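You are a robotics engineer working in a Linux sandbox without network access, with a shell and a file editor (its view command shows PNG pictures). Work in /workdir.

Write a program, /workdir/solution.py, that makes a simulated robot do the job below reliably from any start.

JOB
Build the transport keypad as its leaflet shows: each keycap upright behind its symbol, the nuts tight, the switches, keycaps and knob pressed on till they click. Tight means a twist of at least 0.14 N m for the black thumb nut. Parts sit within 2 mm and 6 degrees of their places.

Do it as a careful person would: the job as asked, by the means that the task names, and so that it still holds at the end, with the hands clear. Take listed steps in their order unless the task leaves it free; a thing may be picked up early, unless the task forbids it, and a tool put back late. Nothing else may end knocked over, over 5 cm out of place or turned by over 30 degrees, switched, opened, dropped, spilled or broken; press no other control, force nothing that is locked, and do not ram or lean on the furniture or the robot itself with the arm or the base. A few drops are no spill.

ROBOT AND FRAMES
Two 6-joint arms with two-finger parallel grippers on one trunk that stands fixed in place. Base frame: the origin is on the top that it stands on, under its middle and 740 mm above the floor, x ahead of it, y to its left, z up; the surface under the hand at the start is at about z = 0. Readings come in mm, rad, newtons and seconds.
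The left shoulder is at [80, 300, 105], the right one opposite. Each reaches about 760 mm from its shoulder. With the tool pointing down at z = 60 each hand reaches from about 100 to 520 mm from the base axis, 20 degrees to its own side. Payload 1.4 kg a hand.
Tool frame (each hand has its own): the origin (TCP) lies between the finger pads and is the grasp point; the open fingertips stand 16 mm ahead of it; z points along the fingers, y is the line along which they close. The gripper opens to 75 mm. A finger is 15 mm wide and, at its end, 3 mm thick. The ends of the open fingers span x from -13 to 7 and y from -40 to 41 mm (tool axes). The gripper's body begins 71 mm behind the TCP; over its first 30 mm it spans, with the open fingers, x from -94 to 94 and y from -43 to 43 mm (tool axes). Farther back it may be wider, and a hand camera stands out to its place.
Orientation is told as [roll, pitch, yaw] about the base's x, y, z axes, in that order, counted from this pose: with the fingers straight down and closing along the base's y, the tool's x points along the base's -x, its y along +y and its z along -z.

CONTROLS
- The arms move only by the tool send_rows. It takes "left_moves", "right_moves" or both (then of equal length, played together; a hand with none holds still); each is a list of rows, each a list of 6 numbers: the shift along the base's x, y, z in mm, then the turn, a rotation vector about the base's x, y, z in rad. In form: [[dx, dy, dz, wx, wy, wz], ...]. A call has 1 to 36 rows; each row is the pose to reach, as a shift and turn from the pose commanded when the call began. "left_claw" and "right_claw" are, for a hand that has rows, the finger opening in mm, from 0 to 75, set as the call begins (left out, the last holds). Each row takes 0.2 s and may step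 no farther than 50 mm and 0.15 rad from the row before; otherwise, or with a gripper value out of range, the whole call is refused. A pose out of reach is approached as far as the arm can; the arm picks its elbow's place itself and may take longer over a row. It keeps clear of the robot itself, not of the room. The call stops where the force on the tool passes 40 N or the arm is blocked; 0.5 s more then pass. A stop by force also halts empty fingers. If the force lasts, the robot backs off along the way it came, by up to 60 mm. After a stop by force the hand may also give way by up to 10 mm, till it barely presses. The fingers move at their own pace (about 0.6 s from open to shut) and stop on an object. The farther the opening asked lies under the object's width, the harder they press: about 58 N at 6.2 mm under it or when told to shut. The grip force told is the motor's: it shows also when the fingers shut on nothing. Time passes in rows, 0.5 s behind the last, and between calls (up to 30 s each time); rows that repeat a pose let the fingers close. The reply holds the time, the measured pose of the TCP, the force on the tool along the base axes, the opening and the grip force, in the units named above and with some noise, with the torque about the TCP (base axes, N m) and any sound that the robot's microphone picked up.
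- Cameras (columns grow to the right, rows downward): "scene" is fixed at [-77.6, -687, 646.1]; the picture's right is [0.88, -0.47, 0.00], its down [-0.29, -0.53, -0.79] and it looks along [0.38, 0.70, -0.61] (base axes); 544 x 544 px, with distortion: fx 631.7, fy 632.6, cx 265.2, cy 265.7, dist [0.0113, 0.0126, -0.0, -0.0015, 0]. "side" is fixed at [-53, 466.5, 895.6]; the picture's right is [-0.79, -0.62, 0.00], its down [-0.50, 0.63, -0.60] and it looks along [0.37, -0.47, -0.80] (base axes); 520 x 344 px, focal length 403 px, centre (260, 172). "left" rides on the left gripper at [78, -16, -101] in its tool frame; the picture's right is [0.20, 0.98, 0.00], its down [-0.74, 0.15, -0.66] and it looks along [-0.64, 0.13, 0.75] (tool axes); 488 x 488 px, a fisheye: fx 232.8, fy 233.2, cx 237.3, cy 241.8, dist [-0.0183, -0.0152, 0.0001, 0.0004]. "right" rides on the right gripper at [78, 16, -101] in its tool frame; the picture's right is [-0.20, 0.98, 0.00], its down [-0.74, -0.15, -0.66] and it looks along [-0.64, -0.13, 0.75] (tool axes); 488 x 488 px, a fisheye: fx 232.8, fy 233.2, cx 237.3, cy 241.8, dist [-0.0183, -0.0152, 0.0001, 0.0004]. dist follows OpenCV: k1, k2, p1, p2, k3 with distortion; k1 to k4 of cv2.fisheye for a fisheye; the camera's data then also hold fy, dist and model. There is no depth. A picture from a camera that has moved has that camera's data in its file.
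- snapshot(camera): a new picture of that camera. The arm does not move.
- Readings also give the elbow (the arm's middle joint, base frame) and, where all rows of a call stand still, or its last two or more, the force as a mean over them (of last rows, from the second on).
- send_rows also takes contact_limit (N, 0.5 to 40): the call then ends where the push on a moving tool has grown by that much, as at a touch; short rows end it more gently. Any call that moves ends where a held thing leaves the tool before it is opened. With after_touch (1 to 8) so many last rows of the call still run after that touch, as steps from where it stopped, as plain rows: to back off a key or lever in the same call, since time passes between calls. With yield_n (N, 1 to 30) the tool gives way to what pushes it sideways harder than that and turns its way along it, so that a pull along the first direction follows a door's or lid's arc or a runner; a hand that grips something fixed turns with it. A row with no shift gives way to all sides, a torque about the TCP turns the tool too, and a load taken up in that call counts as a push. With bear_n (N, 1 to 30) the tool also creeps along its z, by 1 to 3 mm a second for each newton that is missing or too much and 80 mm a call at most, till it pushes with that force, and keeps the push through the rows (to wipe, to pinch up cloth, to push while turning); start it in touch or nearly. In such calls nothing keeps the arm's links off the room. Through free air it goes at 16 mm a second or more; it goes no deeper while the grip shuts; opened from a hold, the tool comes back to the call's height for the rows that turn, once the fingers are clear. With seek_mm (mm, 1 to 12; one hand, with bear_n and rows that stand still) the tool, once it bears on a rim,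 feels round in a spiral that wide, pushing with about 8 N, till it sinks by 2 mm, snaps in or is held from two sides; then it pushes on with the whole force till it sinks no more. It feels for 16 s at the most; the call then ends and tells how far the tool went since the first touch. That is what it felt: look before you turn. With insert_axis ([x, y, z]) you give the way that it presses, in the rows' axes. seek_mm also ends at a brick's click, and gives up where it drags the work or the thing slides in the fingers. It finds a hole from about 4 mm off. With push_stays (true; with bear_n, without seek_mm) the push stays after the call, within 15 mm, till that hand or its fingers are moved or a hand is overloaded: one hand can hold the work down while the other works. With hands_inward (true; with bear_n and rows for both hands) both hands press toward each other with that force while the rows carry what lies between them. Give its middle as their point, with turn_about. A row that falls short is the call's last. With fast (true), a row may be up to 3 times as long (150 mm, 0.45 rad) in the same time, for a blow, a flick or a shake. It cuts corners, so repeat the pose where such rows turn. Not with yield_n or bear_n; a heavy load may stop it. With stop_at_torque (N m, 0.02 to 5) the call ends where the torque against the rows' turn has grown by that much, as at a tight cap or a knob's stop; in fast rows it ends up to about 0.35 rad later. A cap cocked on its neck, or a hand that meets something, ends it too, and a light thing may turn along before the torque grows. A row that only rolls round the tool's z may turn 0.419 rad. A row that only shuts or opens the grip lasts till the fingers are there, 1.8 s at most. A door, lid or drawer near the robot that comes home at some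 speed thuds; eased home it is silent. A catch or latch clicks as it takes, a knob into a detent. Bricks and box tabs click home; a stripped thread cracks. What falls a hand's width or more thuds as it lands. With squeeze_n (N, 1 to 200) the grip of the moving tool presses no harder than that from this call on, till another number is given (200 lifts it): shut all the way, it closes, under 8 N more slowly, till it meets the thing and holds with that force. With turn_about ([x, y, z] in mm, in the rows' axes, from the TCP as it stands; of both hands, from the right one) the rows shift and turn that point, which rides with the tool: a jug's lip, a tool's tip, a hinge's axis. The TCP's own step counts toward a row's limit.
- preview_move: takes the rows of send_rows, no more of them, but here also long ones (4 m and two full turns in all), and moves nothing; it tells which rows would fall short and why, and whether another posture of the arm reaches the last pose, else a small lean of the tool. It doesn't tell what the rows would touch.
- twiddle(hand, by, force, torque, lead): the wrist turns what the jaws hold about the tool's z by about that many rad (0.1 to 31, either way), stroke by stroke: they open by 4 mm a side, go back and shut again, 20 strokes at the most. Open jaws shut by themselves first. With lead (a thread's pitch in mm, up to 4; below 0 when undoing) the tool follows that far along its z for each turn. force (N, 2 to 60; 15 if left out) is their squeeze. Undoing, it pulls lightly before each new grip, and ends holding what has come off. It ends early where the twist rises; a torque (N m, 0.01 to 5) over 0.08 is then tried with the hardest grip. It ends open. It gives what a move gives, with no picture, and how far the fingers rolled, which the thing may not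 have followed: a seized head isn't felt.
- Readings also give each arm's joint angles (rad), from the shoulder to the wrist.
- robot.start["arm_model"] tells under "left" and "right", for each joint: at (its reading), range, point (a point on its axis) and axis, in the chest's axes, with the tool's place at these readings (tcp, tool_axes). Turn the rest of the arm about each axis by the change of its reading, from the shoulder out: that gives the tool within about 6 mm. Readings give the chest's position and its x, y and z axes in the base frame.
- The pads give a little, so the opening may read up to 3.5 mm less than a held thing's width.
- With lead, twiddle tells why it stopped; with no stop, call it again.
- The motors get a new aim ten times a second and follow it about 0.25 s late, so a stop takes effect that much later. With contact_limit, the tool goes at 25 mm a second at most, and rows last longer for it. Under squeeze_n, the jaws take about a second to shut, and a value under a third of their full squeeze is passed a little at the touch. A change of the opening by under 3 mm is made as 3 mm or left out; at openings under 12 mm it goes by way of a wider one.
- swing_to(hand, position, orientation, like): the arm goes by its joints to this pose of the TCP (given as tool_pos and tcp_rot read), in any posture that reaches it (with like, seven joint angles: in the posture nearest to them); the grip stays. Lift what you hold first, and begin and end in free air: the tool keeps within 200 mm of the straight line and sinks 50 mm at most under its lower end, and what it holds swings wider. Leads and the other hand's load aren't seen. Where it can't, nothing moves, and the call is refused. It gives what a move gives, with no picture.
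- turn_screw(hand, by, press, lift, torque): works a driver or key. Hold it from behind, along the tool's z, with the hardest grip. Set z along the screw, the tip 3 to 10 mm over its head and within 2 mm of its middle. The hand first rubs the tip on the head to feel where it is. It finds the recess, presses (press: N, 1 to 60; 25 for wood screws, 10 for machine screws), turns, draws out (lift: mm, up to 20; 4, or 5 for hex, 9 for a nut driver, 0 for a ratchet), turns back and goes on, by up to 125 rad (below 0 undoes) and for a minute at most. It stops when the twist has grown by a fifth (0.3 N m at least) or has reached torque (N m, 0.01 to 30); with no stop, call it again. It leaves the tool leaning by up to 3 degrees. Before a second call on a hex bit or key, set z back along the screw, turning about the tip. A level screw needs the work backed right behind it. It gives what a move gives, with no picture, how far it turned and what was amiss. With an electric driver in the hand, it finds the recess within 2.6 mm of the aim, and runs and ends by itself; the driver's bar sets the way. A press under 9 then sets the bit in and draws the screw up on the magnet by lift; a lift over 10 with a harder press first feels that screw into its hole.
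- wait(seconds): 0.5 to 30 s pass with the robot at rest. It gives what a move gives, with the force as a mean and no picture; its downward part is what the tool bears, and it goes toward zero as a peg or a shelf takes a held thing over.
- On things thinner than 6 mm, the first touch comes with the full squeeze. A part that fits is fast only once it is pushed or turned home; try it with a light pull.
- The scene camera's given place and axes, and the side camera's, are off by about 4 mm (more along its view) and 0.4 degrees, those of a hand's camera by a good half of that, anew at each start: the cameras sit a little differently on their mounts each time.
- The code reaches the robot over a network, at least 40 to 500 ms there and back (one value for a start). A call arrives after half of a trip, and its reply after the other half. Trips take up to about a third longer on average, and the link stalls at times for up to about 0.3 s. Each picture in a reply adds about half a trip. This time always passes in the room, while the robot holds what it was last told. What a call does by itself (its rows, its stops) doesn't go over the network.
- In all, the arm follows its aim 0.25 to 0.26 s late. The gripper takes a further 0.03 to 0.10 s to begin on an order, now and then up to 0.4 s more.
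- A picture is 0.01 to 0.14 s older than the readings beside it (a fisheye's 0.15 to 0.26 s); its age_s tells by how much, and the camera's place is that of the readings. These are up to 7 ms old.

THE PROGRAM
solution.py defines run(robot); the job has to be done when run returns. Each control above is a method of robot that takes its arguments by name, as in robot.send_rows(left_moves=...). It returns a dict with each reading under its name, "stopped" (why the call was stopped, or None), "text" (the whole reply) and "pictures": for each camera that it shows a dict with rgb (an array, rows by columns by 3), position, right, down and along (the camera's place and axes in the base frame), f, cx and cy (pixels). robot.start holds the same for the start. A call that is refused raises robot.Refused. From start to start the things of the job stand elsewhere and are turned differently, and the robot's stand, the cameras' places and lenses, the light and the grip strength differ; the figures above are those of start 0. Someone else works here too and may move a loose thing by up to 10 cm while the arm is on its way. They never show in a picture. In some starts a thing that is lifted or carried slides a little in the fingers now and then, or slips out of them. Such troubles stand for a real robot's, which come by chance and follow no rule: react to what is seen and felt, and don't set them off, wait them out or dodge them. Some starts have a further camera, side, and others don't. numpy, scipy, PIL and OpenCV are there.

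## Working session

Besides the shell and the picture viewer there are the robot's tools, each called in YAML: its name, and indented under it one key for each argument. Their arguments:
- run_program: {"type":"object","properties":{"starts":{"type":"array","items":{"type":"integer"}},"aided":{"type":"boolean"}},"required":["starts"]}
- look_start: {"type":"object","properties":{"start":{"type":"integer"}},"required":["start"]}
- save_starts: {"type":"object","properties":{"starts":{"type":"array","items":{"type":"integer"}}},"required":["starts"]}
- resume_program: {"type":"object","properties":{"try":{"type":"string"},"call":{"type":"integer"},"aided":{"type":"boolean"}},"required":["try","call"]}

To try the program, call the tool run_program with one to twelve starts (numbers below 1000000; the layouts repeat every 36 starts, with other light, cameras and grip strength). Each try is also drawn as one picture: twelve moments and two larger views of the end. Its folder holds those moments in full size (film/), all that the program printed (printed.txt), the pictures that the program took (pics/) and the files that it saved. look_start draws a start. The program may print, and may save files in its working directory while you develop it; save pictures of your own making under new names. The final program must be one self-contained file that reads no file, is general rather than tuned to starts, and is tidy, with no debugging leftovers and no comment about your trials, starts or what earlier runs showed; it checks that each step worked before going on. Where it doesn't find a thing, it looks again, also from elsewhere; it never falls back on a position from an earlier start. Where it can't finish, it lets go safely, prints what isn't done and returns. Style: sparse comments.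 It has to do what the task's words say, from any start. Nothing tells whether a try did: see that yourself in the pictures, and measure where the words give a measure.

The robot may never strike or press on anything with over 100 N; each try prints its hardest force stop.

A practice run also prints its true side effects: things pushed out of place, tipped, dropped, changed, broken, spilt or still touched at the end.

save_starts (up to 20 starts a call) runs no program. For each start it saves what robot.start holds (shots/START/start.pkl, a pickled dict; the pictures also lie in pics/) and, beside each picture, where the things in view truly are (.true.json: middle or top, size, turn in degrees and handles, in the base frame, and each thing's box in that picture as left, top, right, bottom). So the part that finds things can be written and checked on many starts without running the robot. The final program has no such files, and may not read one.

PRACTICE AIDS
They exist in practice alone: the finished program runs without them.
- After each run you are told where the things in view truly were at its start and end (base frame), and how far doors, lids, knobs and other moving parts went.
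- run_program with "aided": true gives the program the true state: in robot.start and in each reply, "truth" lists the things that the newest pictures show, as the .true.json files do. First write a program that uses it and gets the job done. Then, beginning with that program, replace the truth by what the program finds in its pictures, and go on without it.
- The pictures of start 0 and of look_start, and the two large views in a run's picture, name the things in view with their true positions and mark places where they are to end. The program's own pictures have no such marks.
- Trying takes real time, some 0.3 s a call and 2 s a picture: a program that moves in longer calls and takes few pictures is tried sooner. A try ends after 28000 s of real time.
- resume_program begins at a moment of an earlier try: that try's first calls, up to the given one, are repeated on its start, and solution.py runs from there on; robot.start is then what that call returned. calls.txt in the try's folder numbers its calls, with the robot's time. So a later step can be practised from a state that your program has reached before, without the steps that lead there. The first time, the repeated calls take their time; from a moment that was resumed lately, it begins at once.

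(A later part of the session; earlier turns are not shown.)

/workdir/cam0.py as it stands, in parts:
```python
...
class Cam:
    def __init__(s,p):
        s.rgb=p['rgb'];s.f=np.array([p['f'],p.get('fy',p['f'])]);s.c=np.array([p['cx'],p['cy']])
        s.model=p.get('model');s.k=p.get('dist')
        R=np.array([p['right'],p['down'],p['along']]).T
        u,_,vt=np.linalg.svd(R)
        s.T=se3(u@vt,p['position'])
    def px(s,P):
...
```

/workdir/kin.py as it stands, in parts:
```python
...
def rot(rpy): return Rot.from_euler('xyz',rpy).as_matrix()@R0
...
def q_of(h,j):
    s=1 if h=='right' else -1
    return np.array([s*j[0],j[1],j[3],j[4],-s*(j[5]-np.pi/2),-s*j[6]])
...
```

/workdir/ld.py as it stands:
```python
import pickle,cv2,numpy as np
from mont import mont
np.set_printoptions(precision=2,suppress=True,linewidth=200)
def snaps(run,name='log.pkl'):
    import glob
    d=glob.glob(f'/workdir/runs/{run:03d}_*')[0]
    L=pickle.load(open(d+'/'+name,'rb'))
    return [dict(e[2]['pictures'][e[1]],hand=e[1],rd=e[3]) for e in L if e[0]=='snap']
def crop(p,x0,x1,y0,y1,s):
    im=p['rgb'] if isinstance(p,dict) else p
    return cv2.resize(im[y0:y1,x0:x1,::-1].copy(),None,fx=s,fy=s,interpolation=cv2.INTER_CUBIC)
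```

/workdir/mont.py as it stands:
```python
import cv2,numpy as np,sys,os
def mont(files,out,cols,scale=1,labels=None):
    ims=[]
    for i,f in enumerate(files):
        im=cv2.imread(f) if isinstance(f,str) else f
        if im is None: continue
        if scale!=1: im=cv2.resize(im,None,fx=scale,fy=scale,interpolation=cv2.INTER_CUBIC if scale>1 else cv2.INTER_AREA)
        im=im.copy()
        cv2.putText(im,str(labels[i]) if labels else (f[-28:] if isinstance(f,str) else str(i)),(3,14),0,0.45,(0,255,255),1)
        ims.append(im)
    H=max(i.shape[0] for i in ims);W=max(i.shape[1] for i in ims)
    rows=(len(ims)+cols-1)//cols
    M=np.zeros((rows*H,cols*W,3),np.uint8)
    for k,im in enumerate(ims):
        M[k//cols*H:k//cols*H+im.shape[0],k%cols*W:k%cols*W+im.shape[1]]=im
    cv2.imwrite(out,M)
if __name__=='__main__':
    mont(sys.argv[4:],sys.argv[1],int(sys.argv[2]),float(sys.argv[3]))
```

View /workdir/v/a.png

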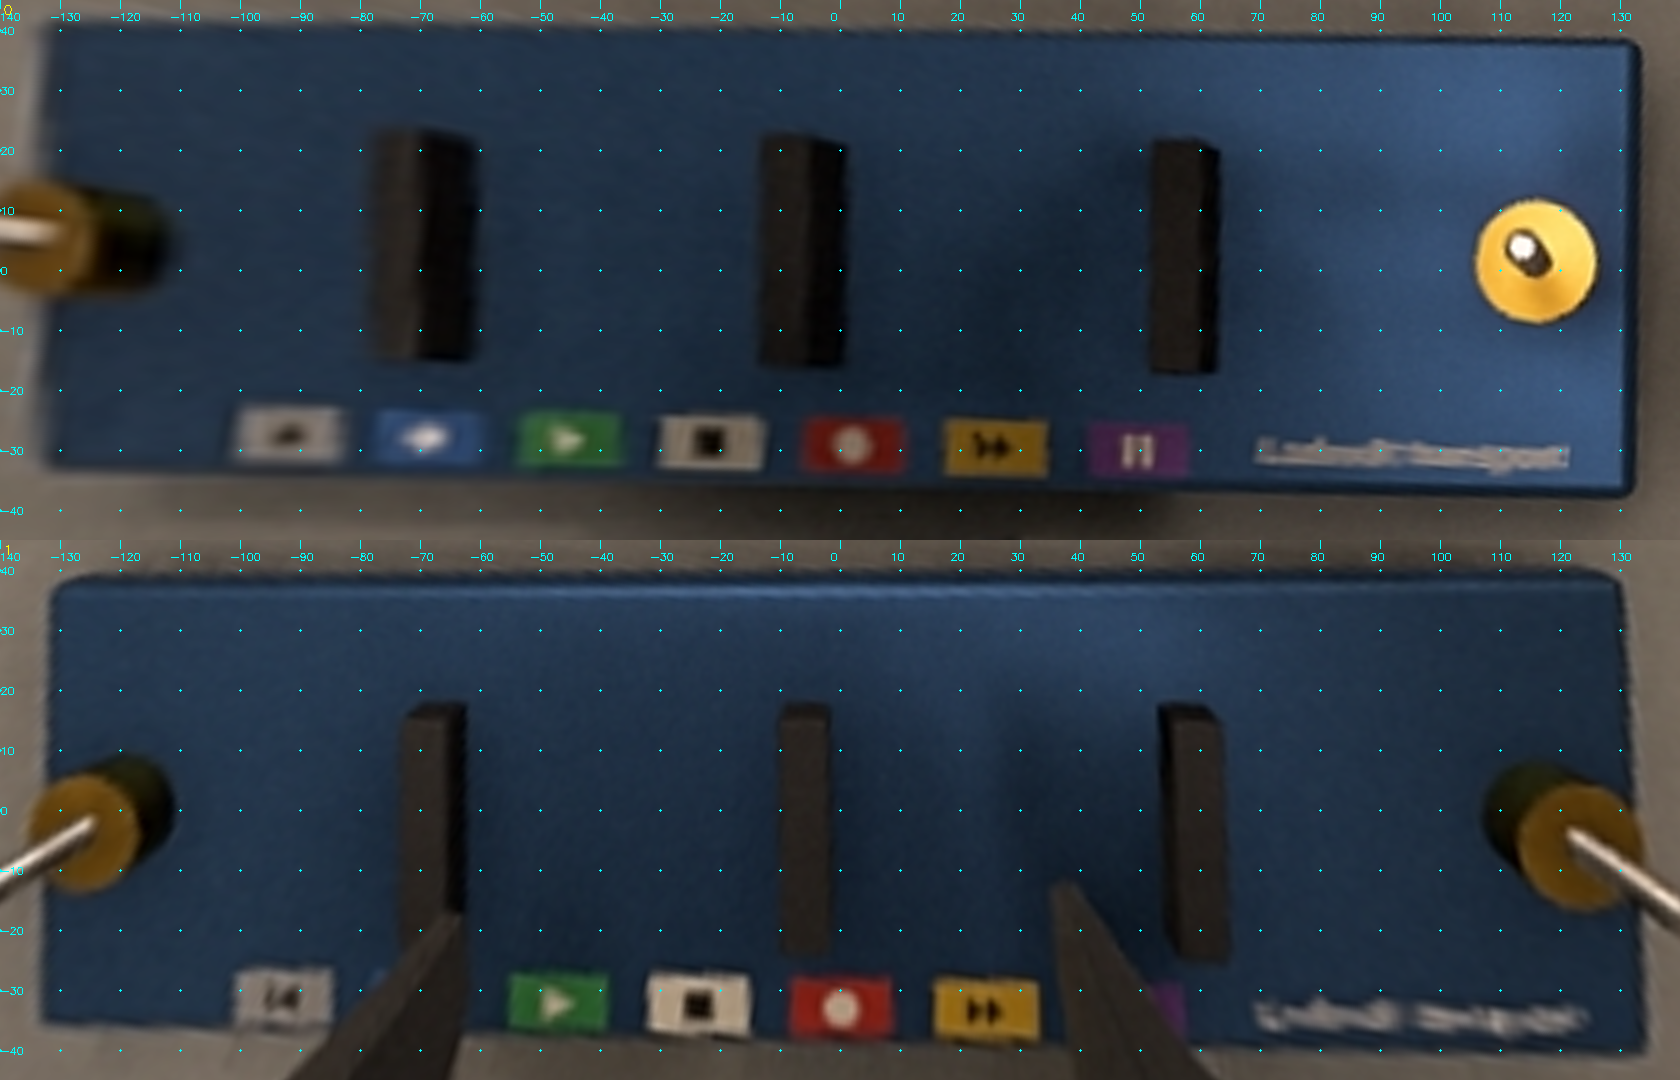

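```bash
cd /workdir; cat > src/a_geo.py <<'E'
"""Builds the transport keypad: circuit board, switch plate, nuts, switches, keycaps, knob."""
import cv2
import numpy as np
from scipy import ndimage
from scipy.spatial.transform import Rotation

# ---------------------------------------------------------------- geometry

DOWN = np.diag([-1., 1., -1.])
DEG = np.pi / 180


def rx(a):
    c, s = np.cos(a), np.sin(a)
    return np.array([[1, 0, 0], [0, c, -s], [0, s, c]])


def ry(a):
    c, s = np.cos(a), np.sin(a)
    return np.array([[c, 0, s], [0, 1, 0], [-s, 0, c]])


def rz(a):
    c, s = np.cos(a), np.sin(a)
    return np.array([[c, -s, 0], [s, c, 0], [0, 0, 1]])


def se3(R, p):
    T = np.eye(4)
    T[:3, :3], T[:3, 3] = R, p
    return T


def at(x=0., y=0., z=0., yaw=0.):
    return se3(rz(yaw), (x, y, z))


def inv(T):
    return se3(T[:3, :3].T, -T[:3, :3].T @ T[:3, 3])


def apply(T, P):
    return np.asarray(P, float) @ T[:3, :3].T + T[:3, 3]


def turn(w):
    return Rotation.from_rotvec(np.array(w, float)).as_matrix()


def rotvec(R):
    return Rotation.from_matrix(R).as_rotvec()


def twist(v):
    return se3(turn(v[3:6]), v[:3])


def untwist(T):
    return np.r_[T[:3, 3], rotvec(T[:3, :3])]


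def yaw_of(T):
    return np.arctan2(T[1, 0], T[0, 0])


def tilt_of(T):
    return np.arccos(np.clip(abs(T[2, 2]), 0, 1))


def wrap(a, period=2 * np.pi):
    return (a + period / 2) % period - period / 2


def norm(v):
    return np.linalg.norm(v, axis=-1)


def unit(v):
    return v / (norm(v)[..., None] + 1e-12)


E
cat > src/c_cam.py <<'E'
# ---------------------------------------------------------------- cameras and shapes

class Picture:
    def __init__(self, data):
        self.rgb = np.asarray(data['rgb'])[..., :3].astype(np.float32)
        self.f = np.array([data['f'], data.get('fy', data['f'])])
        self.c = np.array([data['cx'], data['cy']])
        self.model, self.k = data.get('model'), data.get('dist')
        u, _, vt = np.linalg.svd(np.array([data['right'], data['down'], data['along']]).T)
        self.T = se3(u @ vt, data['position'])

    def pixel(self, P):
        P = np.asarray(P, float)
        if self.model == 'fisheye':
            r = np.hypot(P[..., 0], P[..., 1]) + 1e-9
            t = np.arctan2(r, P[..., 2])
            return P[..., :2] * (t * self.bulge(t) / r)[..., None] * self.f + self.c
        m = P[..., :2] / np.maximum(P[..., 2:], 1e-3)
        if self.model:
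            k1, k2, p1, p2, k3 = self.k
            x, y = m[..., 0], m[..., 1]
            s = np.minimum(x * x + y * y, 2)
            g = 1 + s * (k1 + s * (k2 + s * k3))
            m = np.stack([x * g + 2 * p1 * x * y + p2 * (s + 2 * x * x),
                          y * g + p1 * (s + 2 * y * y) + 2 * p2 * x * y], -1)
        return m * self.f + self.c

    def bulge(self, t):
        s, k = np.minimum(t * t, 2.5), self.k
        return 1 + s * (k[0] + s * (k[1] + s * (k[2] + s * k[3])))

    def ray(self, uv):
        m = (np.asarray(uv, float) - self.c) / self.f
        if self.model != 'fisheye':
            v = np.concatenate([m, np.ones_like(m[..., :1])], -1)
            for _ in range(3):
                v[..., :2] += (uv - self.pixel(v)) / self.f
            return unit(v)
        t = d = norm(m) + 1e-9
        for _ in range(6):
            t = d / self.bulge(t)
        return np.concatenate([m * (np.sin(t) / d)[..., None], np.cos(t)[..., None]], -1)

    def inside(self, uv, margin=3):
        h, w = self.rgb.shape[:2]
        ok = (uv > margin).all(-1) & (uv < np.array([w, h]) - 1 - margin).all(-1)
        if self.model == 'fisheye':
            ok &= norm(uv - self.c) < RIM - margin
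        return ok

    def sample(self, uv, image=None):
        uv = np.ascontiguousarray(uv, np.float32)
        return cv2.remap(self.rgb if image is None else image, uv[..., 0], uv[..., 1], cv2.INTER_LINEAR)


RIM = 244
ANY = (np.nan,) * 3
HIDDEN = (-1., -1., -1.)


def rect(w, d, x=0., y=0., cut=0.):
    a, b = w / 2, d / 2
    if not cut:
        return np.array([(a, -b), (a, b), (-a, b), (-a, -b)]) + (x, y)
    return np.array([(a - cut, -b), (a, cut - b), (a, b - cut), (a - cut, b),
                     (cut - a, b), (-a, b - cut), (-a, cut - b), (cut - a, -b)]) + (x, y)


def disc(d, x=0., y=0., n=16):
    a = np.arange(n) * 2 * np.pi / n
    return np.stack([np.cos(a), np.sin(a)], 1) * d / (1 + np.cos(np.pi / n)) + (x, y)


class Solid:
    """A convex body through stacked outlines [(outline, z), ...]."""

    def __init__(self, colour, *rings, side=None, crease=False, weight=1.):
        V = np.array([np.c_[o, np.broadcast_to(z, len(o))] for o, z in rings], float)
        m, n = V.shape[:2]
        nxt, i = np.roll(V, -1, 1), np.arange(n)
        N = unit(np.cross(nxt[:-1] + nxt[1:] - V[:-1] - V[1:], V[1:] + nxt[1:] - V[:-1] - nxt[:-1])).reshape(-1, 3)
        self.N = np.vstack([N, (0, 0, -1), (0, 0, 1)])
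        self.d = (self.N @ V.reshape(-1, 3).T).max(1)
        band = [np.full(n, len(N))] + [k * n + i for k in range(m - 1)] + [np.full(n, len(N) + 1)]
        self.A = np.vstack([V.reshape(-1, 3), V[:-1].reshape(-1, 3)])
        self.B = np.vstack([nxt.reshape(-1, 3), V[1:].reshape(-1, 3)])
        self.F = np.vstack([np.c_[band[k], band[k + 1]] for k in range(m)]
                           + [np.c_[np.roll(b, 1), b] for b in band[1:-1]])
        self.crease = crease & (self.F[:, 1] == len(N) + 1)
        up = np.clip(self.N[:, 2:], 0, 1)
        self.colours = np.array(colour) * (1 if colour is HIDDEN else 0.5 + 0.5 * up) * np.ones_like(up)
        if side is not None:
            self.colours[:-1] = side
        self.centre = V.reshape(-1, 3).mean(0)
        self.radius = norm(V - self.centre).max() + 1e-3
        self.weight = weight


def prism(colour, outline, z0, z1, **kw):
    return Solid(colour, (outline, z0), (outline, z1), **kw)


def decal(colour, outline, z, **kw):
    return prism(colour, outline, z, z + 0.03, side=colour, **kw)


def cast(scene, rays, ground=ANY):
    """Distance, colour and scene index of what each camera ray meets first."""
    far = np.full(len(rays), np.inf)
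    colour = np.tile(np.array(ground, float), (len(rays), 1))
    owner = np.full(len(rays), -1)
    for index, (shape, T) in enumerate(scene):
        eye, D = inv(T)[:3, 3], rays @ T[:3, :3]
        for s in shape:
            c = s.centre - eye
            k = np.nonzero(c @ c - np.maximum(D @ c, 0) ** 2 < s.radius ** 2)[0]
            if not len(k):
                continue
            slope = D[k] @ s.N.T
            t = (s.d - s.N @ eye) / np.where(abs(slope) < 1e-9, 1e-9, slope)
            enter = np.where(slope <= -1e-9, t, -np.inf)
            face, t0 = enter.argmax(1), enter.max(1)
            hit = (t0 <= np.where(slope > -1e-9, t, np.inf).min(1)) & (t0 > 0) & (t0 < far[k])
            k = k[hit]
            far[k], colour[k], owner[k] = t0[hit], s.colours[face[hit]], index
    return far, colour, owner


def contour(pic, shape, T, others=(), ground=ANY, step=2.5):
    """Visible edge points of a shape: place, picture normal, expected colour step, weight."""
    eye = inv(T)[:3, 3]
    A, B, W, ids = [], [], [], []
    for n, s in enumerate(shape):
        front = (s.N @ eye > s.d)[s.F]
        k = np.nonzero((front[:, 0] != front[:, 1]) | (s.crease & front[:, 1]))[0] if s.weight else []
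        A.append(s.A[k]), B.append(s.B[k]), W.append(np.full(len(k), s.weight)), ids.append(np.c_[[n] * len(k), k])
    A, B, W, ids = np.vstack(A), np.vstack(B), np.concatenate(W), np.vstack(ids)
    length = np.minimum(norm(pic.pixel(apply(T, A)) - pic.pixel(apply(T, B))), 500)
    count = np.where(length > 0.7, np.maximum(np.round(length / step), 1), 0).astype(int)
    e = np.repeat(np.arange(len(A)), count)
    t = (np.arange(len(e)) - np.repeat(np.cumsum(count) - count, count) + 0.5) / count[e]
    P = A[e] + (B - A)[e] * t[:, None]
    Pc = apply(T, P)
    uv = pic.pixel(Pc)
    along = unit(pic.pixel(apply(T, P + 0.1 * unit(B - A)[e])) - uv)
    normal = along[:, ::-1] * (1, -1)
    k = np.nonzero(pic.inside(uv) & (Pc[:, 2] > 0))[0]
    rays = np.vstack([unit(Pc[k]), pic.ray(uv[k] + 0.8 * normal[k]), pic.ray(uv[k] - 0.8 * normal[k])])
    far, colour, _ = cast([(shape, T), *others], rays, ground)
    colour = colour.reshape(3, -1, 3)
    jump = colour[1] - colour[2]
    seen = (far[:len(k)] > norm(Pc[k]) - 0.5) & ~(colour[1:, :, 0] < 0).any(0) & ~(norm(jump) < 14)
    k = k[seen]
    weight = (W * np.minimum(length / np.maximum(count, 1) / step, 1))[e]
    pic.ids = np.c_[ids[e], t][k]
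    return P[k], normal[k], jump[seen], weight[k]


def find_edges(pic, uv, normal, jump, reach):
    """Offset along each normal to the best matching edge, and that edge's strength."""
    s = np.arange(-reach - 1.5, reach + 1.51, 0.5)
    line = uv[:, None] + normal[:, None] * s[:, None]
    along = (normal[:, ::-1] * (1, -1))[:, None]
    profile = (pic.sample(line) + pic.sample(line + 0.8 * along) + pic.sample(line - 0.8 * along)) / 3
    level = profile.mean((1, 2))[:, None] + 30
    g = profile[:, 4:] - profile[:, :-4] + 0.6 * (profile[:, 3:-1] - profile[:, 1:-3])
    s = s[2:-2]
    known = ~np.isnan(jump[:, 0])
    g = np.where(known[:, None], np.einsum('nsc,nc->ns', g, unit(np.nan_to_num(jump))), norm(g)) / level
    peak = (g[:, 1:-1] >= g[:, :-2]) & (g[:, 1:-1] > g[:, 2:]) & pic.inside(line[:, 3:-3], 2)
    merit = np.where(peak, np.sqrt(np.clip(g[:, 1:-1], 0, 1)) * np.exp(-0.7 * (s[1:-1] / reach) ** 2), 0)
    j, i = merit.argmax(1) + 1, np.arange(len(uv))
    a, b, c = g[i, j - 1], g[i, j], g[i, j + 1]
    offset = s[j] + 0.25 * np.clip((a - c) / np.minimum(a - 2 * b + c, -1e-6), -1, 1)
    return offset, np.where(merit.max(1) > 0, b, 0)


class Fit:
    """Pose T of a shape in a camera's frame, pulled onto the picture's edges.

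    slack is the prior spread of the pose about its first guess, in the shape's axes, as six sigmas or a covariance."""

    def __init__(self, pic, shape, T, slack, others=(), ground=ANY, reach=(6, 3, 2)):
        slack = np.asarray(slack, float)
        prior = np.diag(1 / slack ** 2) if slack.ndim == 1 else np.linalg.inv(slack)
        self.T, self.score, self.count, self.info = T, 0., 0., np.zeros((6, 6))
        for r in reach:
            P, normal, jump, w = contour(pic, shape, self.T, others, ground)
            if len(P) < 6:
                self.score = self.count = 0.
                return
            uv = pic.pixel(apply(self.T, P))
            offset, strength = find_edges(pic, uv, normal, jump, r)
            goal = (uv * normal).sum(1) + offset
            trust = w * np.clip((strength - 0.06) / 0.25, 0, 1)
            for scale in np.geomspace(r, max(r / 4, 0.5), 4):
                Pc = apply(self.T, P)
                uv = pic.pixel(Pc)
                miss = goal - (uv * normal).sum(1)
                G = np.stack([((pic.pixel(Pc + 0.01 * a) - uv) * normal).sum(1) / 0.01 for a in self.T[:3, :3].T], 1)
                J = np.c_[G, np.cross(P, G)]
                k = trust / (1 + (miss / scale) ** 2) ** 2 / 0.6 ** 2
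                self.info = J.T @ (J * k[:, None])
                move = np.linalg.solve(self.info + prior, J.T @ (k * miss) - prior @ untwist(inv(T) @ self.T))
                self.T = self.T @ twist(move)
        self.count = (trust * np.exp(-0.5 * (miss / 0.8) ** 2)).sum()
        self.score = self.count / w.sum()
        self.detail = P, normal, goal, trust, miss, pic.ids


E
cat > build.py <<'E'
import glob,sys
src=''.join(open(f).read() for f in sorted(glob.glob('/workdir/src/*.py')))
open('/workdir/lib.py','w').write(src)
E
python3 build.py
cat > viz.py <<'E'
from ld import *
import lib
from lib import *
def draw(pic,items,s=3,box=None,others=()):
    im=cv2.resize(np.clip(pic.rgb[...,::-1],0,255).astype(np.uint8),None,fx=s,fy=s,interpolation=cv2.INTER_CUBIC)
    U=[]
    for n,(shape,T) in enumerate(items):
        try: P=contour(pic,shape,T,list(others)+[x for m,x in enumerate(items) if m!=n],step=1.5)[0]
        except Exception as e: continue
        uv=(pic.pixel(apply(T,P))+0.5)*s-0.5;U.append(uv)
        for u in uv: cv2.circle(im,(int(u[0]*8),int(u[1]*8)),5,[(0,255,255),(255,0,255),(255,255,0),(0,0,255)][n%4],-1,cv2.LINE_AA,3)
    if box is None and U and len(np.vstack(U)):
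        U=np.vstack(U);a=np.maximum(U.min(0)-8*s,0).astype(int);b=(U.max(0)+8*s).astype(int)
        return im[a[1]:b[1],a[0]:b[0]]
    if box is None: return im
    return im[int(box[2]*s):int(box[3]*s),int(box[0]*s):int(box[1]*s)]
D6=np.array([1,1,1,1/DEG,1/DEG,1/DEG])
E
python3 - <<'E'
from viz import *
S=snaps(5)
for i in (3,29):
  im=S[i]['rgb'].astype(float).sum(2)
  yy,xx=np.nonzero(im>60); r=np.hypot(xx-237.3,yy-241.8);print(r.max(), np.hypot(xx-243.5,yy-243.5).max())
print(S[3]['rgb'][150,230],S[3]['rgb'][150,100],S[3]['rgb'][107,220])
mont([crop(S[i],90,400,180,420,2) for i in (33,30,32)]+[crop(S[33],150,200,205,255,9),crop(S[33],280,330,185,235,9),crop(S[32],210,260,195,245,9)],'v/a.png',3)
E
```

```text
250.16420607273136 255.62570293301886
250.16420607273136 256.1884072318652
[43 62 90] [115 104  93] [43 36 33]
```

View /workdir/v/a.png

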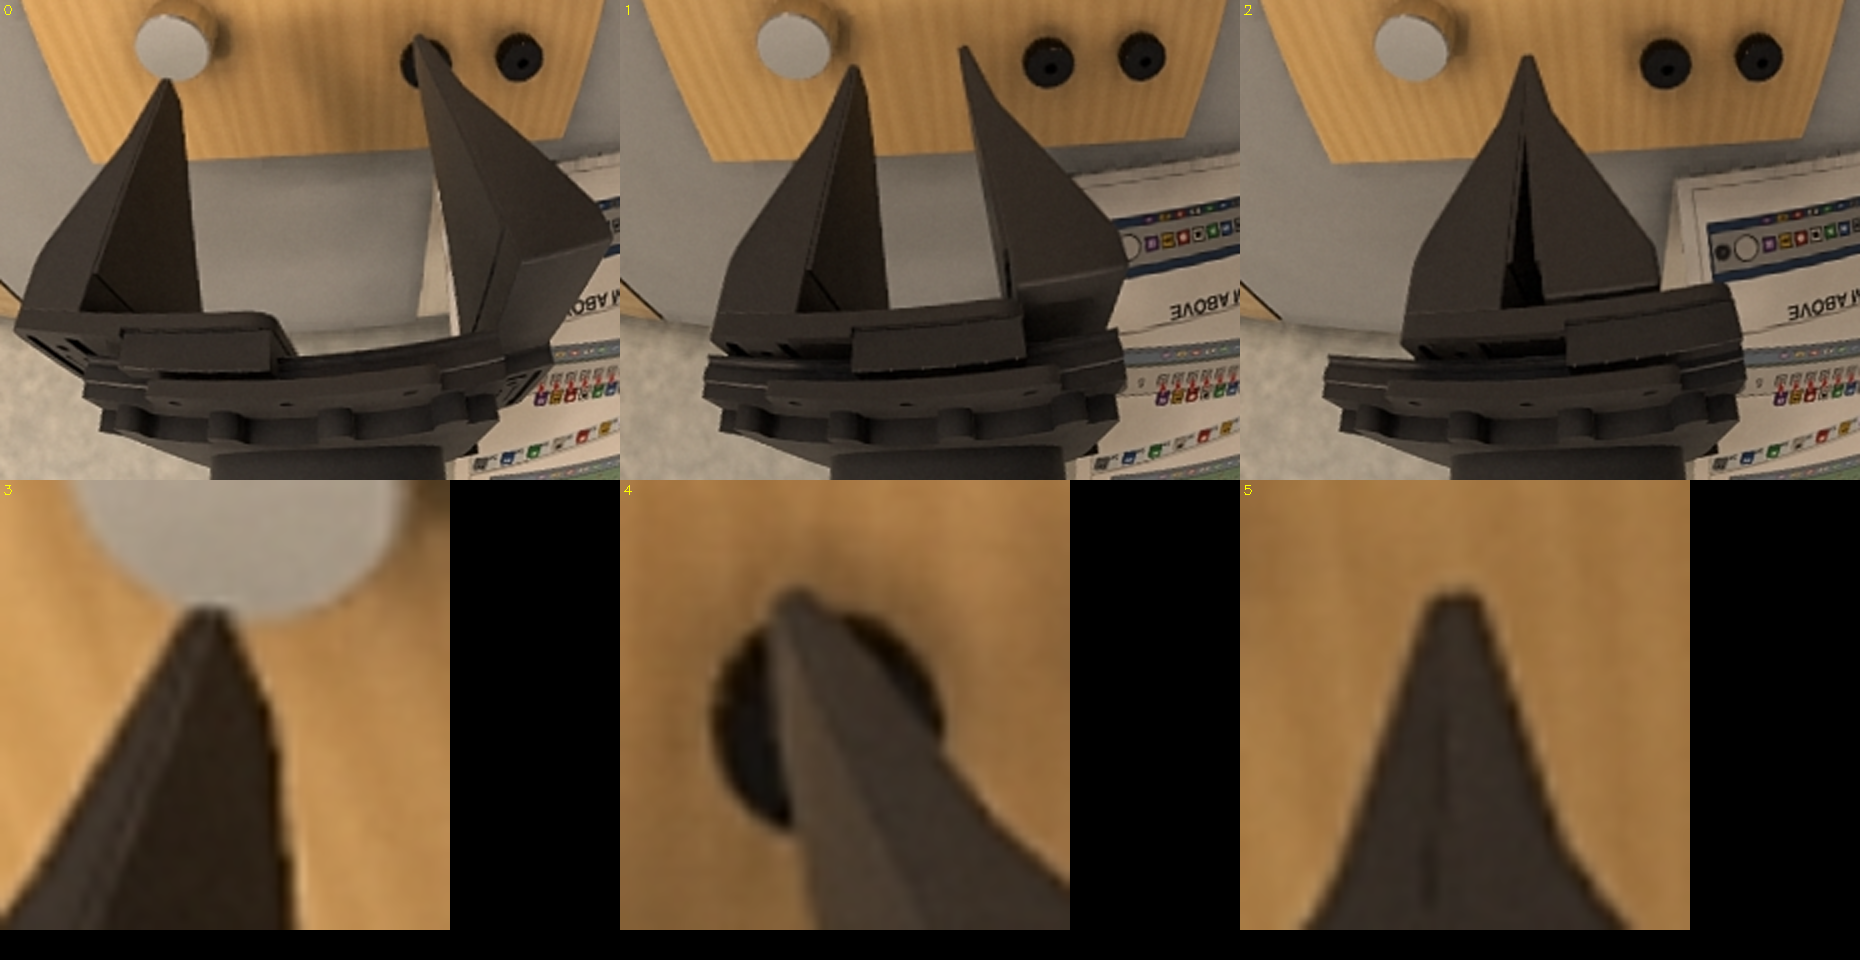

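```bash
cd /workdir; cat > t1.py <<'E'
from viz import *
import kin
S=snaps(5)
Ms={}
for h in('left','right'):
    M=[]
    for s in range(36):
        d=pickle.load(open(f'shots/{s}/start.pkl','rb'))
        T=se3(kin.rot(d[h+'_tcp_rot']),d[h+'_tool_pos']);p=Picture(d['pictures'][h]);M.append(inv(T)@p.T)
        if s<3: print(p.f,p.c,p.k)
    v=np.array([untwist(m) for m in M]);print(h,np.round(v.mean(0),4).tolist(),v.std(0)*D6)
    Ms[h]=twist(v.mean(0))
M=Ms['right'];p=Picture(S[33])
def tri(obs):
    A=np.zeros((3,3));b=np.zeros(3)
    for uv,dy in obs:
        d=M[:3,:3]@p.ray(np.array(uv,float));o=M[:3,3]-[0,dy,0];Q=np.eye(3)-np.outer(d,d);A+=Q;b+=Q@o
    return np.linalg.solve(A,b)
print('tip',tri([((173.3,218.9),-38.3),((299.7,197.2),38.3),((233.9,207.8),0)]))
print('Louter',tri([((106,314),-37.25),((142.5,311),-15),((90+(1415-1240)/2,180+258/2),0)]))
print('Lnear inner',tri([((130,335),-37.25),((178.5,335),-15),((90+(1503-1240)/2,180+305/2),0)]))
print('Lfar inner',tri([((191,335),-37.25),((224.5,334),-15)]))
print('Lfar kink',tri([((150+272/9,205+(715-480)/9),-37.25),((90+(866-620)/2,180+92/2),-15)]))
print('Rkink',tri([((321,222.5),37.25),((90+(995-620)/2,180+100/2),15),((210+(1560-1240)/9,195+(840-480)/9),0)]))
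print('Router',tri([((90+600/2,180+212/2),37.25),((90+(1115-620)/2,180+228/2),15),((297.5,302.5),0)]))
E
python3 t1.py
```

```text
[232.8 233.2] [237.3 241.8] [-0.02 -0.02  0.    0.  ]
[232.8 233.2] [237.3 241.8] [-0.02 -0.02  0.    0.  ]
[232.8 233.2] [237.3 241.8] [-0.02 -0.02  0.    0.  ]
left [78.1542, -16.2431, -100.8003, -0.5994, -0.4884, 1.3039] [0.26 0.28 0.2  0.07 0.06 0.06]
[232.8 233.2] [237.3 241.8] [-0.02 -0.02  0.    0.  ]
[232.8 233.2] [237.3 241.8] [-0.02 -0.02  0.    0.  ]
[232.8 233.2] [237.3 241.8] [-0.02 -0.02  0.    0.  ]
right [77.9873, 15.9451, -100.341, -0.5148, -0.6328, 1.6899] [1.12 1.09 0.17 0.07 0.06 0.08]
tip [ 7.14 -0.63 13.21]
Louter [  9.64 -21.76 -54.28]
Lnear inner [  9.69  -3.83 -65.12]
Lfar inner [-49.41  -3.58 -35.21]
Lfar kink [-4.61 -1.77 15.54]
Rkink [  7.67   5.59 -13.67]
Router [  7.79  22.97 -55.8 ]
```

```bash
cd /workdir; cat > ba.py <<'E'
from viz import *
def pts(shape,ids):
    out=np.zeros((len(ids),3))
    for n in np.unique(ids[:,0]).astype(int):
        m=ids[:,0]==n;k=ids[m,1].astype(int);s=shape[n]
        out[m]=s.A[k]+(s.B[k]-s.A[k])*ids[m,2:3]
    return out
def bundle(make,par,free,views,iters=5,reach=(2,2),sig=3.,verbose=True):
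    """views: dicts pic,T,T0,slack,others,ground,arg"""
    p0=dict(par)
    for it in range(iters):
        H=np.eye(len(free))/sig**2;g=np.array([(p0[k]-par[k])/sig**2 for k in free]);cache={};rs=[]
        for v in views:
            a=v.get('arg')
            if a not in cache: cache[a]=[make(par,a)]+[make({**par,k:par[k]+0.02},a) for k in free]
            sh=cache[a]
            f=Fit(v['pic'],sh[0],v['T'],v['slack'],v.get('others',()),v.get('ground',ANY),reach);v['T']=f.T;v['fit']=f
            if f.count<5: continue
            P,n,goal,trust,miss,ids=f.detail;pic=v['pic']
            F=lambda T,P:(pic.pixel(apply(T,P))*n).sum(1)
            b=F(f.T,P);r=goal-b
            Jp=np.stack([(F(f.T@twist(e*1e-4),P)-b)/1e-4 for e in np.eye(6)],1)
            Jg=np.stack([(F(f.T,pts(s,ids))-b)/0.02 for s in sh[1:]],1)
            k=trust/(1+(r/0.7)**2)**2/0.6**2
            A=Jp.T@(Jp*k[:,None])+np.diag(1/np.array(v['slack'])**2);B=Jp.T@(Jg*k[:,None])
            H+=Jg.T@(Jg*k[:,None])-B.T@np.linalg.solve(A,B);g+=Jg.T@(k*r)-B.T@np.linalg.solve(A,Jp.T@(k*r))
            rs.append(f.score)
        d=np.linalg.solve(H,g)
        for k,x in zip(free,d): par[k]+=x
        if verbose: print(it,'score %.3f'%np.mean(rs),'step %.2f'%abs(d).max())
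    sd=np.sqrt(np.diag(np.linalg.inv(H)))
    print(', '.join('%s=%.2f(%.2f)'%(k,par[k],s) for k,s in zip(free,sd)))
    return par
E
cat > t2.py <<'E'
from ba import *
import kin
FC=(45,40,36)
def make(p,w):
    out=[]
    for sg in(1,-1):
        def ring(i):
            xa,xb,ya,yb,yc=[p[k+str(i)] for k in('xa','xb','ya','yb','yc')]
            o=np.array([(xb,ya),(xb,yb),(xa,yc),(xa,ya)])+(0,w/2)
            return (o if sg>0 else (o*(1,-1))[::-1]),p['z'+str(i)]
        out+=[Solid(FC,ring(1),ring(0)),Solid(FC,ring(2),ring(1))]
    out.append(prism(HIDDEN,rect(110,200,-41),-120,-50,weight=0))
    return out
par={}
for i,v in enumerate([(-5,7,0,1.7,1.7,15.5),(-30,7.7,0.5,5.6,5.6,-13),(-65,8,3,22,22,-55)]):
    par.update({k+str(i):x for k,x in zip(('xa','xb','ya','yb','yc','z'),v)})
S=snaps(5);views=[]
sl=np.array([2,2,2,.003,.003,.003])
for s in range(36):
    d=pickle.load(open(f'shots/{s}/start.pkl','rb'))
    for h in('left','right'):
        T=se3(kin.rot(d[h+'_tcp_rot']),d[h+'_tool_pos']);p=Picture(d['pictures'][h])
        views.append(dict(pic=p,T=inv(p.T)@T,T0=inv(p.T)@T,slack=sl,arg=75,h=h,ground=(150,130,100)))
for i in list(range(29,34))*4:
    p=Picture(S[i]);d=S[i]['rd'];T=se3(kin.rot(d['right_tcp_rot']),d['right_tool_pos'])
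    views.append(dict(pic=p,T=inv(p.T)@T,T0=inv(p.T)@T,slack=sl,arg=d['right_width'],h='s',ground=(150,130,100)))
free=[k for k in par if k not in('z0','xb0','z2')]
for v in views: v['T']=Fit(v['pic'],make(par,v['arg']),v['T'],sl,ground=v['ground'],reach=(8,4)).T
bundle(make,par,free,views,iters=6,reach=(3,2),sig=2)
for h in('left','right','s'):
    E=np.array([untwist(inv(v['T0'])@v['T'])*D6 for v in views if v['h']==h]);print(h,E.mean(0),E.std(0))
    E=np.array([v['T'][:3,3] for v in views if v['h']==h]);print(h,E.mean(0),E.std(0))
print(np.array([untwist(inv(v['T0'])@v['T'])*D6 for v in views[-5:]]))
mont([draw(v['pic'],[(make(par,v['arg']),v['T'])],2.5,(90,410,185,350)) for v in [views[0],views[3],views[-4],views[-2]]],'v/a.png',2)
E
python3 t2.py
```

```text
0 score 0.870 step 0.95
1 score 0.908 step 1.08
2 score 0.923 step 0.91
3 score 0.930 step 0.60
4 score 0.935 step 0.37
5 score 0.936 step 0.26
xa0=-4.94(0.09), ya0=-0.36(0.04), yb0=2.37(0.04), yc0=1.70(2.00), xa1=-28.05(0.12), xb1=7.04(0.08), ya1=0.32(0.04), yb1=6.87(0.06), yc1=5.60(2.00), z1=-10.95(0.11), xa2=-61.62(1.30), xb2=7.29(0.12), ya2=2.98(0.08), yb2=24.58(0.13), yc2=22.00(2.00)
left [-0.27 -0.24 -1.3   0.05 -0.34 -0.11] [1.63 1.36 2.69 0.13 0.17 0.13]
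left [ -0.2   -4.98 127.6 ] [1.24 1.54 2.79]
right [-0.42 -0.16 -1.57  0.28 -0.32  0.21] [2.35 1.46 2.08 0.14 0.17 0.12]
right [  0.17  -4.5  127.05] [1.26 1.28 2.7 ]
s [-0.41 -2.71 -1.47  0.36 -0.47  0.24] [2.58 0.58 3.16 0.09 0.24 0.17]
s [ -0.97  -4.53 126.99] [0.07 0.24 4.13]
[[ 0.11 -2.46 -1.77  0.34 -0.22  0.45]
 [ 0.44 -2.43 -2.47  0.4  -0.42  0.19]
 [ 2.65 -2.04 -5.52  0.51 -0.81  0.43]
 [-5.18 -3.76  4.21  0.31 -0.7   0.03]
 [-0.08 -2.83 -1.78  0.25 -0.22  0.11]]
```

View /workdir/v/a.png

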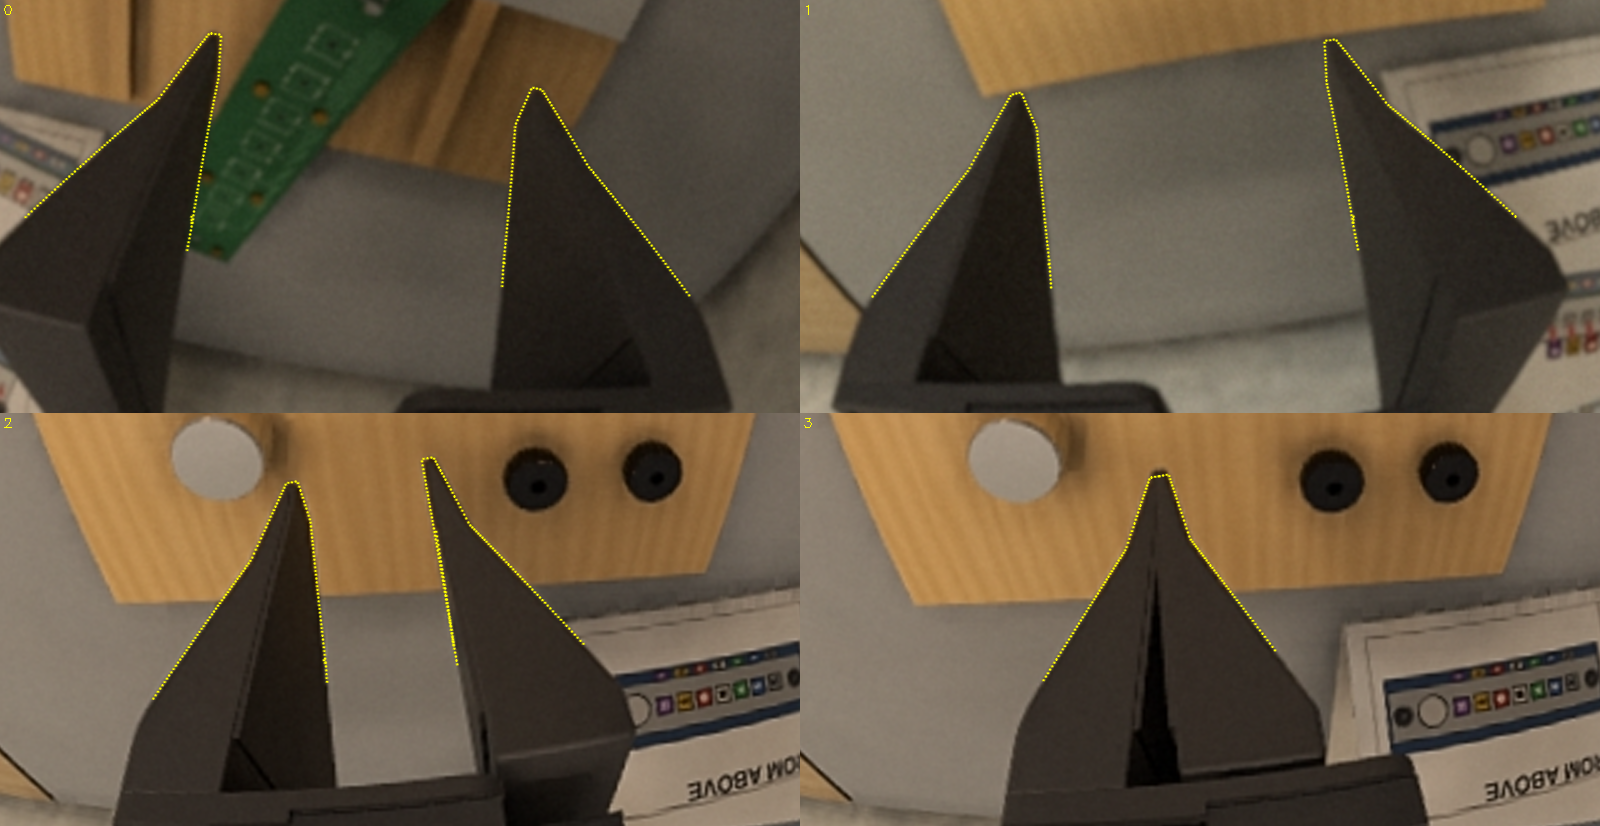

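```bash
cd /workdir; cat > src/d_parts.py <<'E'
# ---------------------------------------------------------------- the parts

BLACK, TABLE, WOOD = (32, 30, 28), (125, 115, 105), (190, 140, 80)


def fingers(width, grow=0.):
    """The gripper in tool axes; grown, it only hides what lies behind it."""
    colour = HIDDEN if grow else (45, 40, 36)
    shape = [prism(HIDDEN, rect(110, 200, -41), -120, -51, weight=0)]
    for side in (1, -1):
        rings = []
        for x0, x1, y0, y1, z in ((-5.3, 6.6, -0.35, 2.35, 14.1), (-28.3, 6.7, 0.3, 6.9, -12.4), (-62, 7.2, 3, 24.6, -56.4)):
            o = rect(x1 - x0 + 2 * grow, y1 - y0 + 2 * grow, (x0 + x1) / 2, (y0 + y1 + width) / 2)
            rings.append((o if side > 0 else (o * (1, -1))[::-1], z + grow))
        shape += [Solid(colour, rings[1], rings[0]), Solid(colour, rings[2], rings[1])]
    return shape


E
python3 build.py
cat > t3.py <<'E'
from ba import *
import kin
LC=[(125,120,115),(50,85,150),(45,125,55),(195,180,160),(160,35,30),(180,130,25),(100,45,115)]
def make(p,a=None):
    BL=(40,62,95);h=p['h'];r=p['r']
    s=[Solid(BL,(rect(262-2*r,p['W']-2*r,cut=r),0),(rect(262,p['W'],cut=r),r),(rect(262,p['W'],cut=r),h-r),(rect(262-2*r,p['W']-2*r,cut=r),h))]
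    for k in('r1','r2','r3'): s.append(prism(BLACK,rect(p['rw'],p['rl'],p[k],p['ry']),h,p['rh']))
    for k in('s1','s2'):
        s.append(prism((150,100,25),disc(p['bd'],p[k],p['sy']),h,p['bh'],side=(25,22,12),crease=True))
        s.append(Solid(ANY,(disc(p['sd'],p[k],p['sy'],8),p['bh']),(disc(p['sd'],p[k],p['sy'],8),37),(disc(2,p[k],p['sy'],8),40),weight=0.3))
    for i,c in enumerate(LC): s.append(decal(c,rect(p['lw'],p['ld'],p['l0']+i*p['lp'],p['ly']),h))
    return s
par=dict(h=8,r=1.2,W=75,rw=8,rl=36,r1=-66,r2=-4,r3=58,ry=0,rh=14,s1=-118,s2=118,sy=0,bd=19,bh=14,sd=4,lw=17,ld=9,l0=-94,lp=24,ly=-31)
if __name__=='__main__':
    S=snaps(5);views=[]
    B=se3(rz(np.radians(154)),[314,-1,0]);sl=np.array([15,15,10,.06,.06,.06])
    TC=None
    for i in range(21):
        p=Picture(S[i]);d=S[i]['rd'];T=se3(kin.rot(d['right_tcp_rot']),d['right_tool_pos'])
        G=inv(p.T)@T@at(0.4,-2.4,-0.3)
        oth=[(fingers(75,1.5),G)]
        best=None
        for dx in(-8,0,8):
          for dy in (-8,0,8):
            f=Fit(p,make(par),inv(p.T)@B@at(dx,dy),sl,oth,TABLE,(12,8,4,2))
            if best is None or f.count>best.count: best=f
        views.append(dict(pic=p,T=best.T,slack=sl,others=oth,ground=TABLE,rd=d,G=G))
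    bundle(make,par,[k for k in par],views,iters=6)
    for v in views:
        Tw=B@inv(v['T'])@v['G'];Tr=se3(kin.rot(v['rd']['right_tcp_rot']),v['rd']['right_tool_pos'])
        print('%.2f'%v['fit'].score,kin.q_of('right',v['rd']['right_joint angles']),Tw[:3,3]-Tr[:3,3],rotvec(Tw[:3,:3]@Tr[:3,:3].T)/DEG)
    pickle.dump((par,[(v['T'],v['G'],v['rd'],v['fit'].info) for v in views]),open('t3.pkl','wb'))
    mont([draw(v['pic'],[(make(par),v['T'])],3,others=v['others']) for v in [views[3],views[9],views[5],views[16]]],'v/a.png',2)
E
time python3 t3.py
```

```text
0 score 0.700 step 2.60
1 score 0.774 step 1.84
2 score 0.825 step 1.24
3 score 0.859 step 0.64
4 score 0.871 step 0.64
5 score 0.883 step 0.71
h=9.98(0.13), r=1.58(0.06), W=74.42(0.04), rw=7.93(0.03), rl=35.81(0.06), r1=-60.64(0.07), r2=-0.22(0.06), r3=60.20(0.05), ry=-0.02(0.04), rh=17.01(0.13), s1=-115.72(0.08), s2=115.92(0.08), sy=0.10(0.04), bd=18.07(0.05), bh=17.59(0.13), sd=3.34(0.14), lw=16.25(0.04), ld=8.70(0.03), l0=-87.69(0.08), lp=23.15(0.01), ly=-30.36(0.03)
0.92 [ 0.68  0.52  1.19  1.44  0.   -0.38] [ 1.11 -1.02 -4.02] [-1.09 -1.09  2.69]
0.82 [ 0.98  0.45  1.51  1.18  0.   -1.43] [-1.25 -0.78 -7.94] [-1.51 -1.85  2.68]
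0.83 [ 0.87  0.48  1.46  1.19  0.   -1.32] [-2.85  0.36 -6.81] [-1.4  -1.77  2.9 ]
0.85 [ 0.76  0.53  1.38  1.23 -0.   -1.21] [-2.96 -0.19 -5.51] [-1.1  -1.62  2.91]
0.87 [ 0.66  0.61  1.25  1.27 -0.   -1.11] [-2.7  -0.16 -4.99] [-1.2  -1.45  2.92]
0.95 [ 0.57  0.72  1.09  1.33 -0.   -1.02] [-2.8  -0.45 -4.49] [-0.97 -1.38  2.94]
0.91 [ 0.49  0.87  0.82  1.45 -0.   -0.94] [-2.41 -0.43 -4.8 ] [-0.92 -0.89  2.91]
0.90 [ 0.71  0.81  0.93  1.41 -0.    0.4 ] [ 3.4   0.02 -4.77] [-0.45 -0.99  2.76]
0.89 [ 0.8   0.73  1.08  1.35 -0.    0.32] [ 3.42  0.23 -5.18] [-0.83 -0.98  2.71]
0.90 [0.89 0.68 1.16 1.32 0.   0.23] [ 3.31  0.27 -5.78] [-0.85 -1.19  2.67]
0.89 [0.98 0.65 1.22 1.29 0.   0.13] [ 3.02  0.84 -6.27] [-0.96 -1.4   2.61]
0.88 [1.08 0.63 1.25 1.28 0.   0.04] [ 3.14  0.85 -7.27] [-0.89 -1.6   2.64]
0.88 [ 1.18  0.62  1.25  1.28  0.   -0.07] [ 3.35  1.46 -8.05] [-0.85 -1.77  2.58]
0.90 [0.89 0.58 1.16 1.42 0.   0.23] [ 1.41  2.35 -5.22] [-0.8  -1.35  2.83]
0.90 [ 0.75  0.33  1.54  1.28 -0.    0.37] [ 1.92  1.96 -3.23] [-1.19 -0.82  2.98]
0.80 [ 0.52 -0.02  2.08  0.65  0.26  0.54] [ 1.59  0.04 -3.85] [-1.69 -1.75  2.39]
0.83 [ 0.76 -0.18  2.24  0.61  0.17  0.32] [ 2.09 -0.71 -4.17] [-1.83 -2.09  2.04]
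0.92 [0.97 0.43 1.44 1.27 0.   1.22] [ 3.12  3.5  -4.49] [-0.83 -0.88  2.73]
0.88 [0.9  0.55 1.25 1.33 0.   0.3 ] [ 2.26  1.94 -4.76] [-0.92 -1.24  2.84]
0.90 [ 0.8   0.54  1.29  1.33 -0.   -0.59] [-0.77 -0.17 -5.66] [-1.   -1.48  2.95]
0.91 [ 0.74  0.35  1.56  1.24  0.   -1.74] [-4.08  1.11 -5.68] [-1.1  -1.53  2.84]
real	0m26.857s
user	0m18.269s
sys	0m1.175s
```

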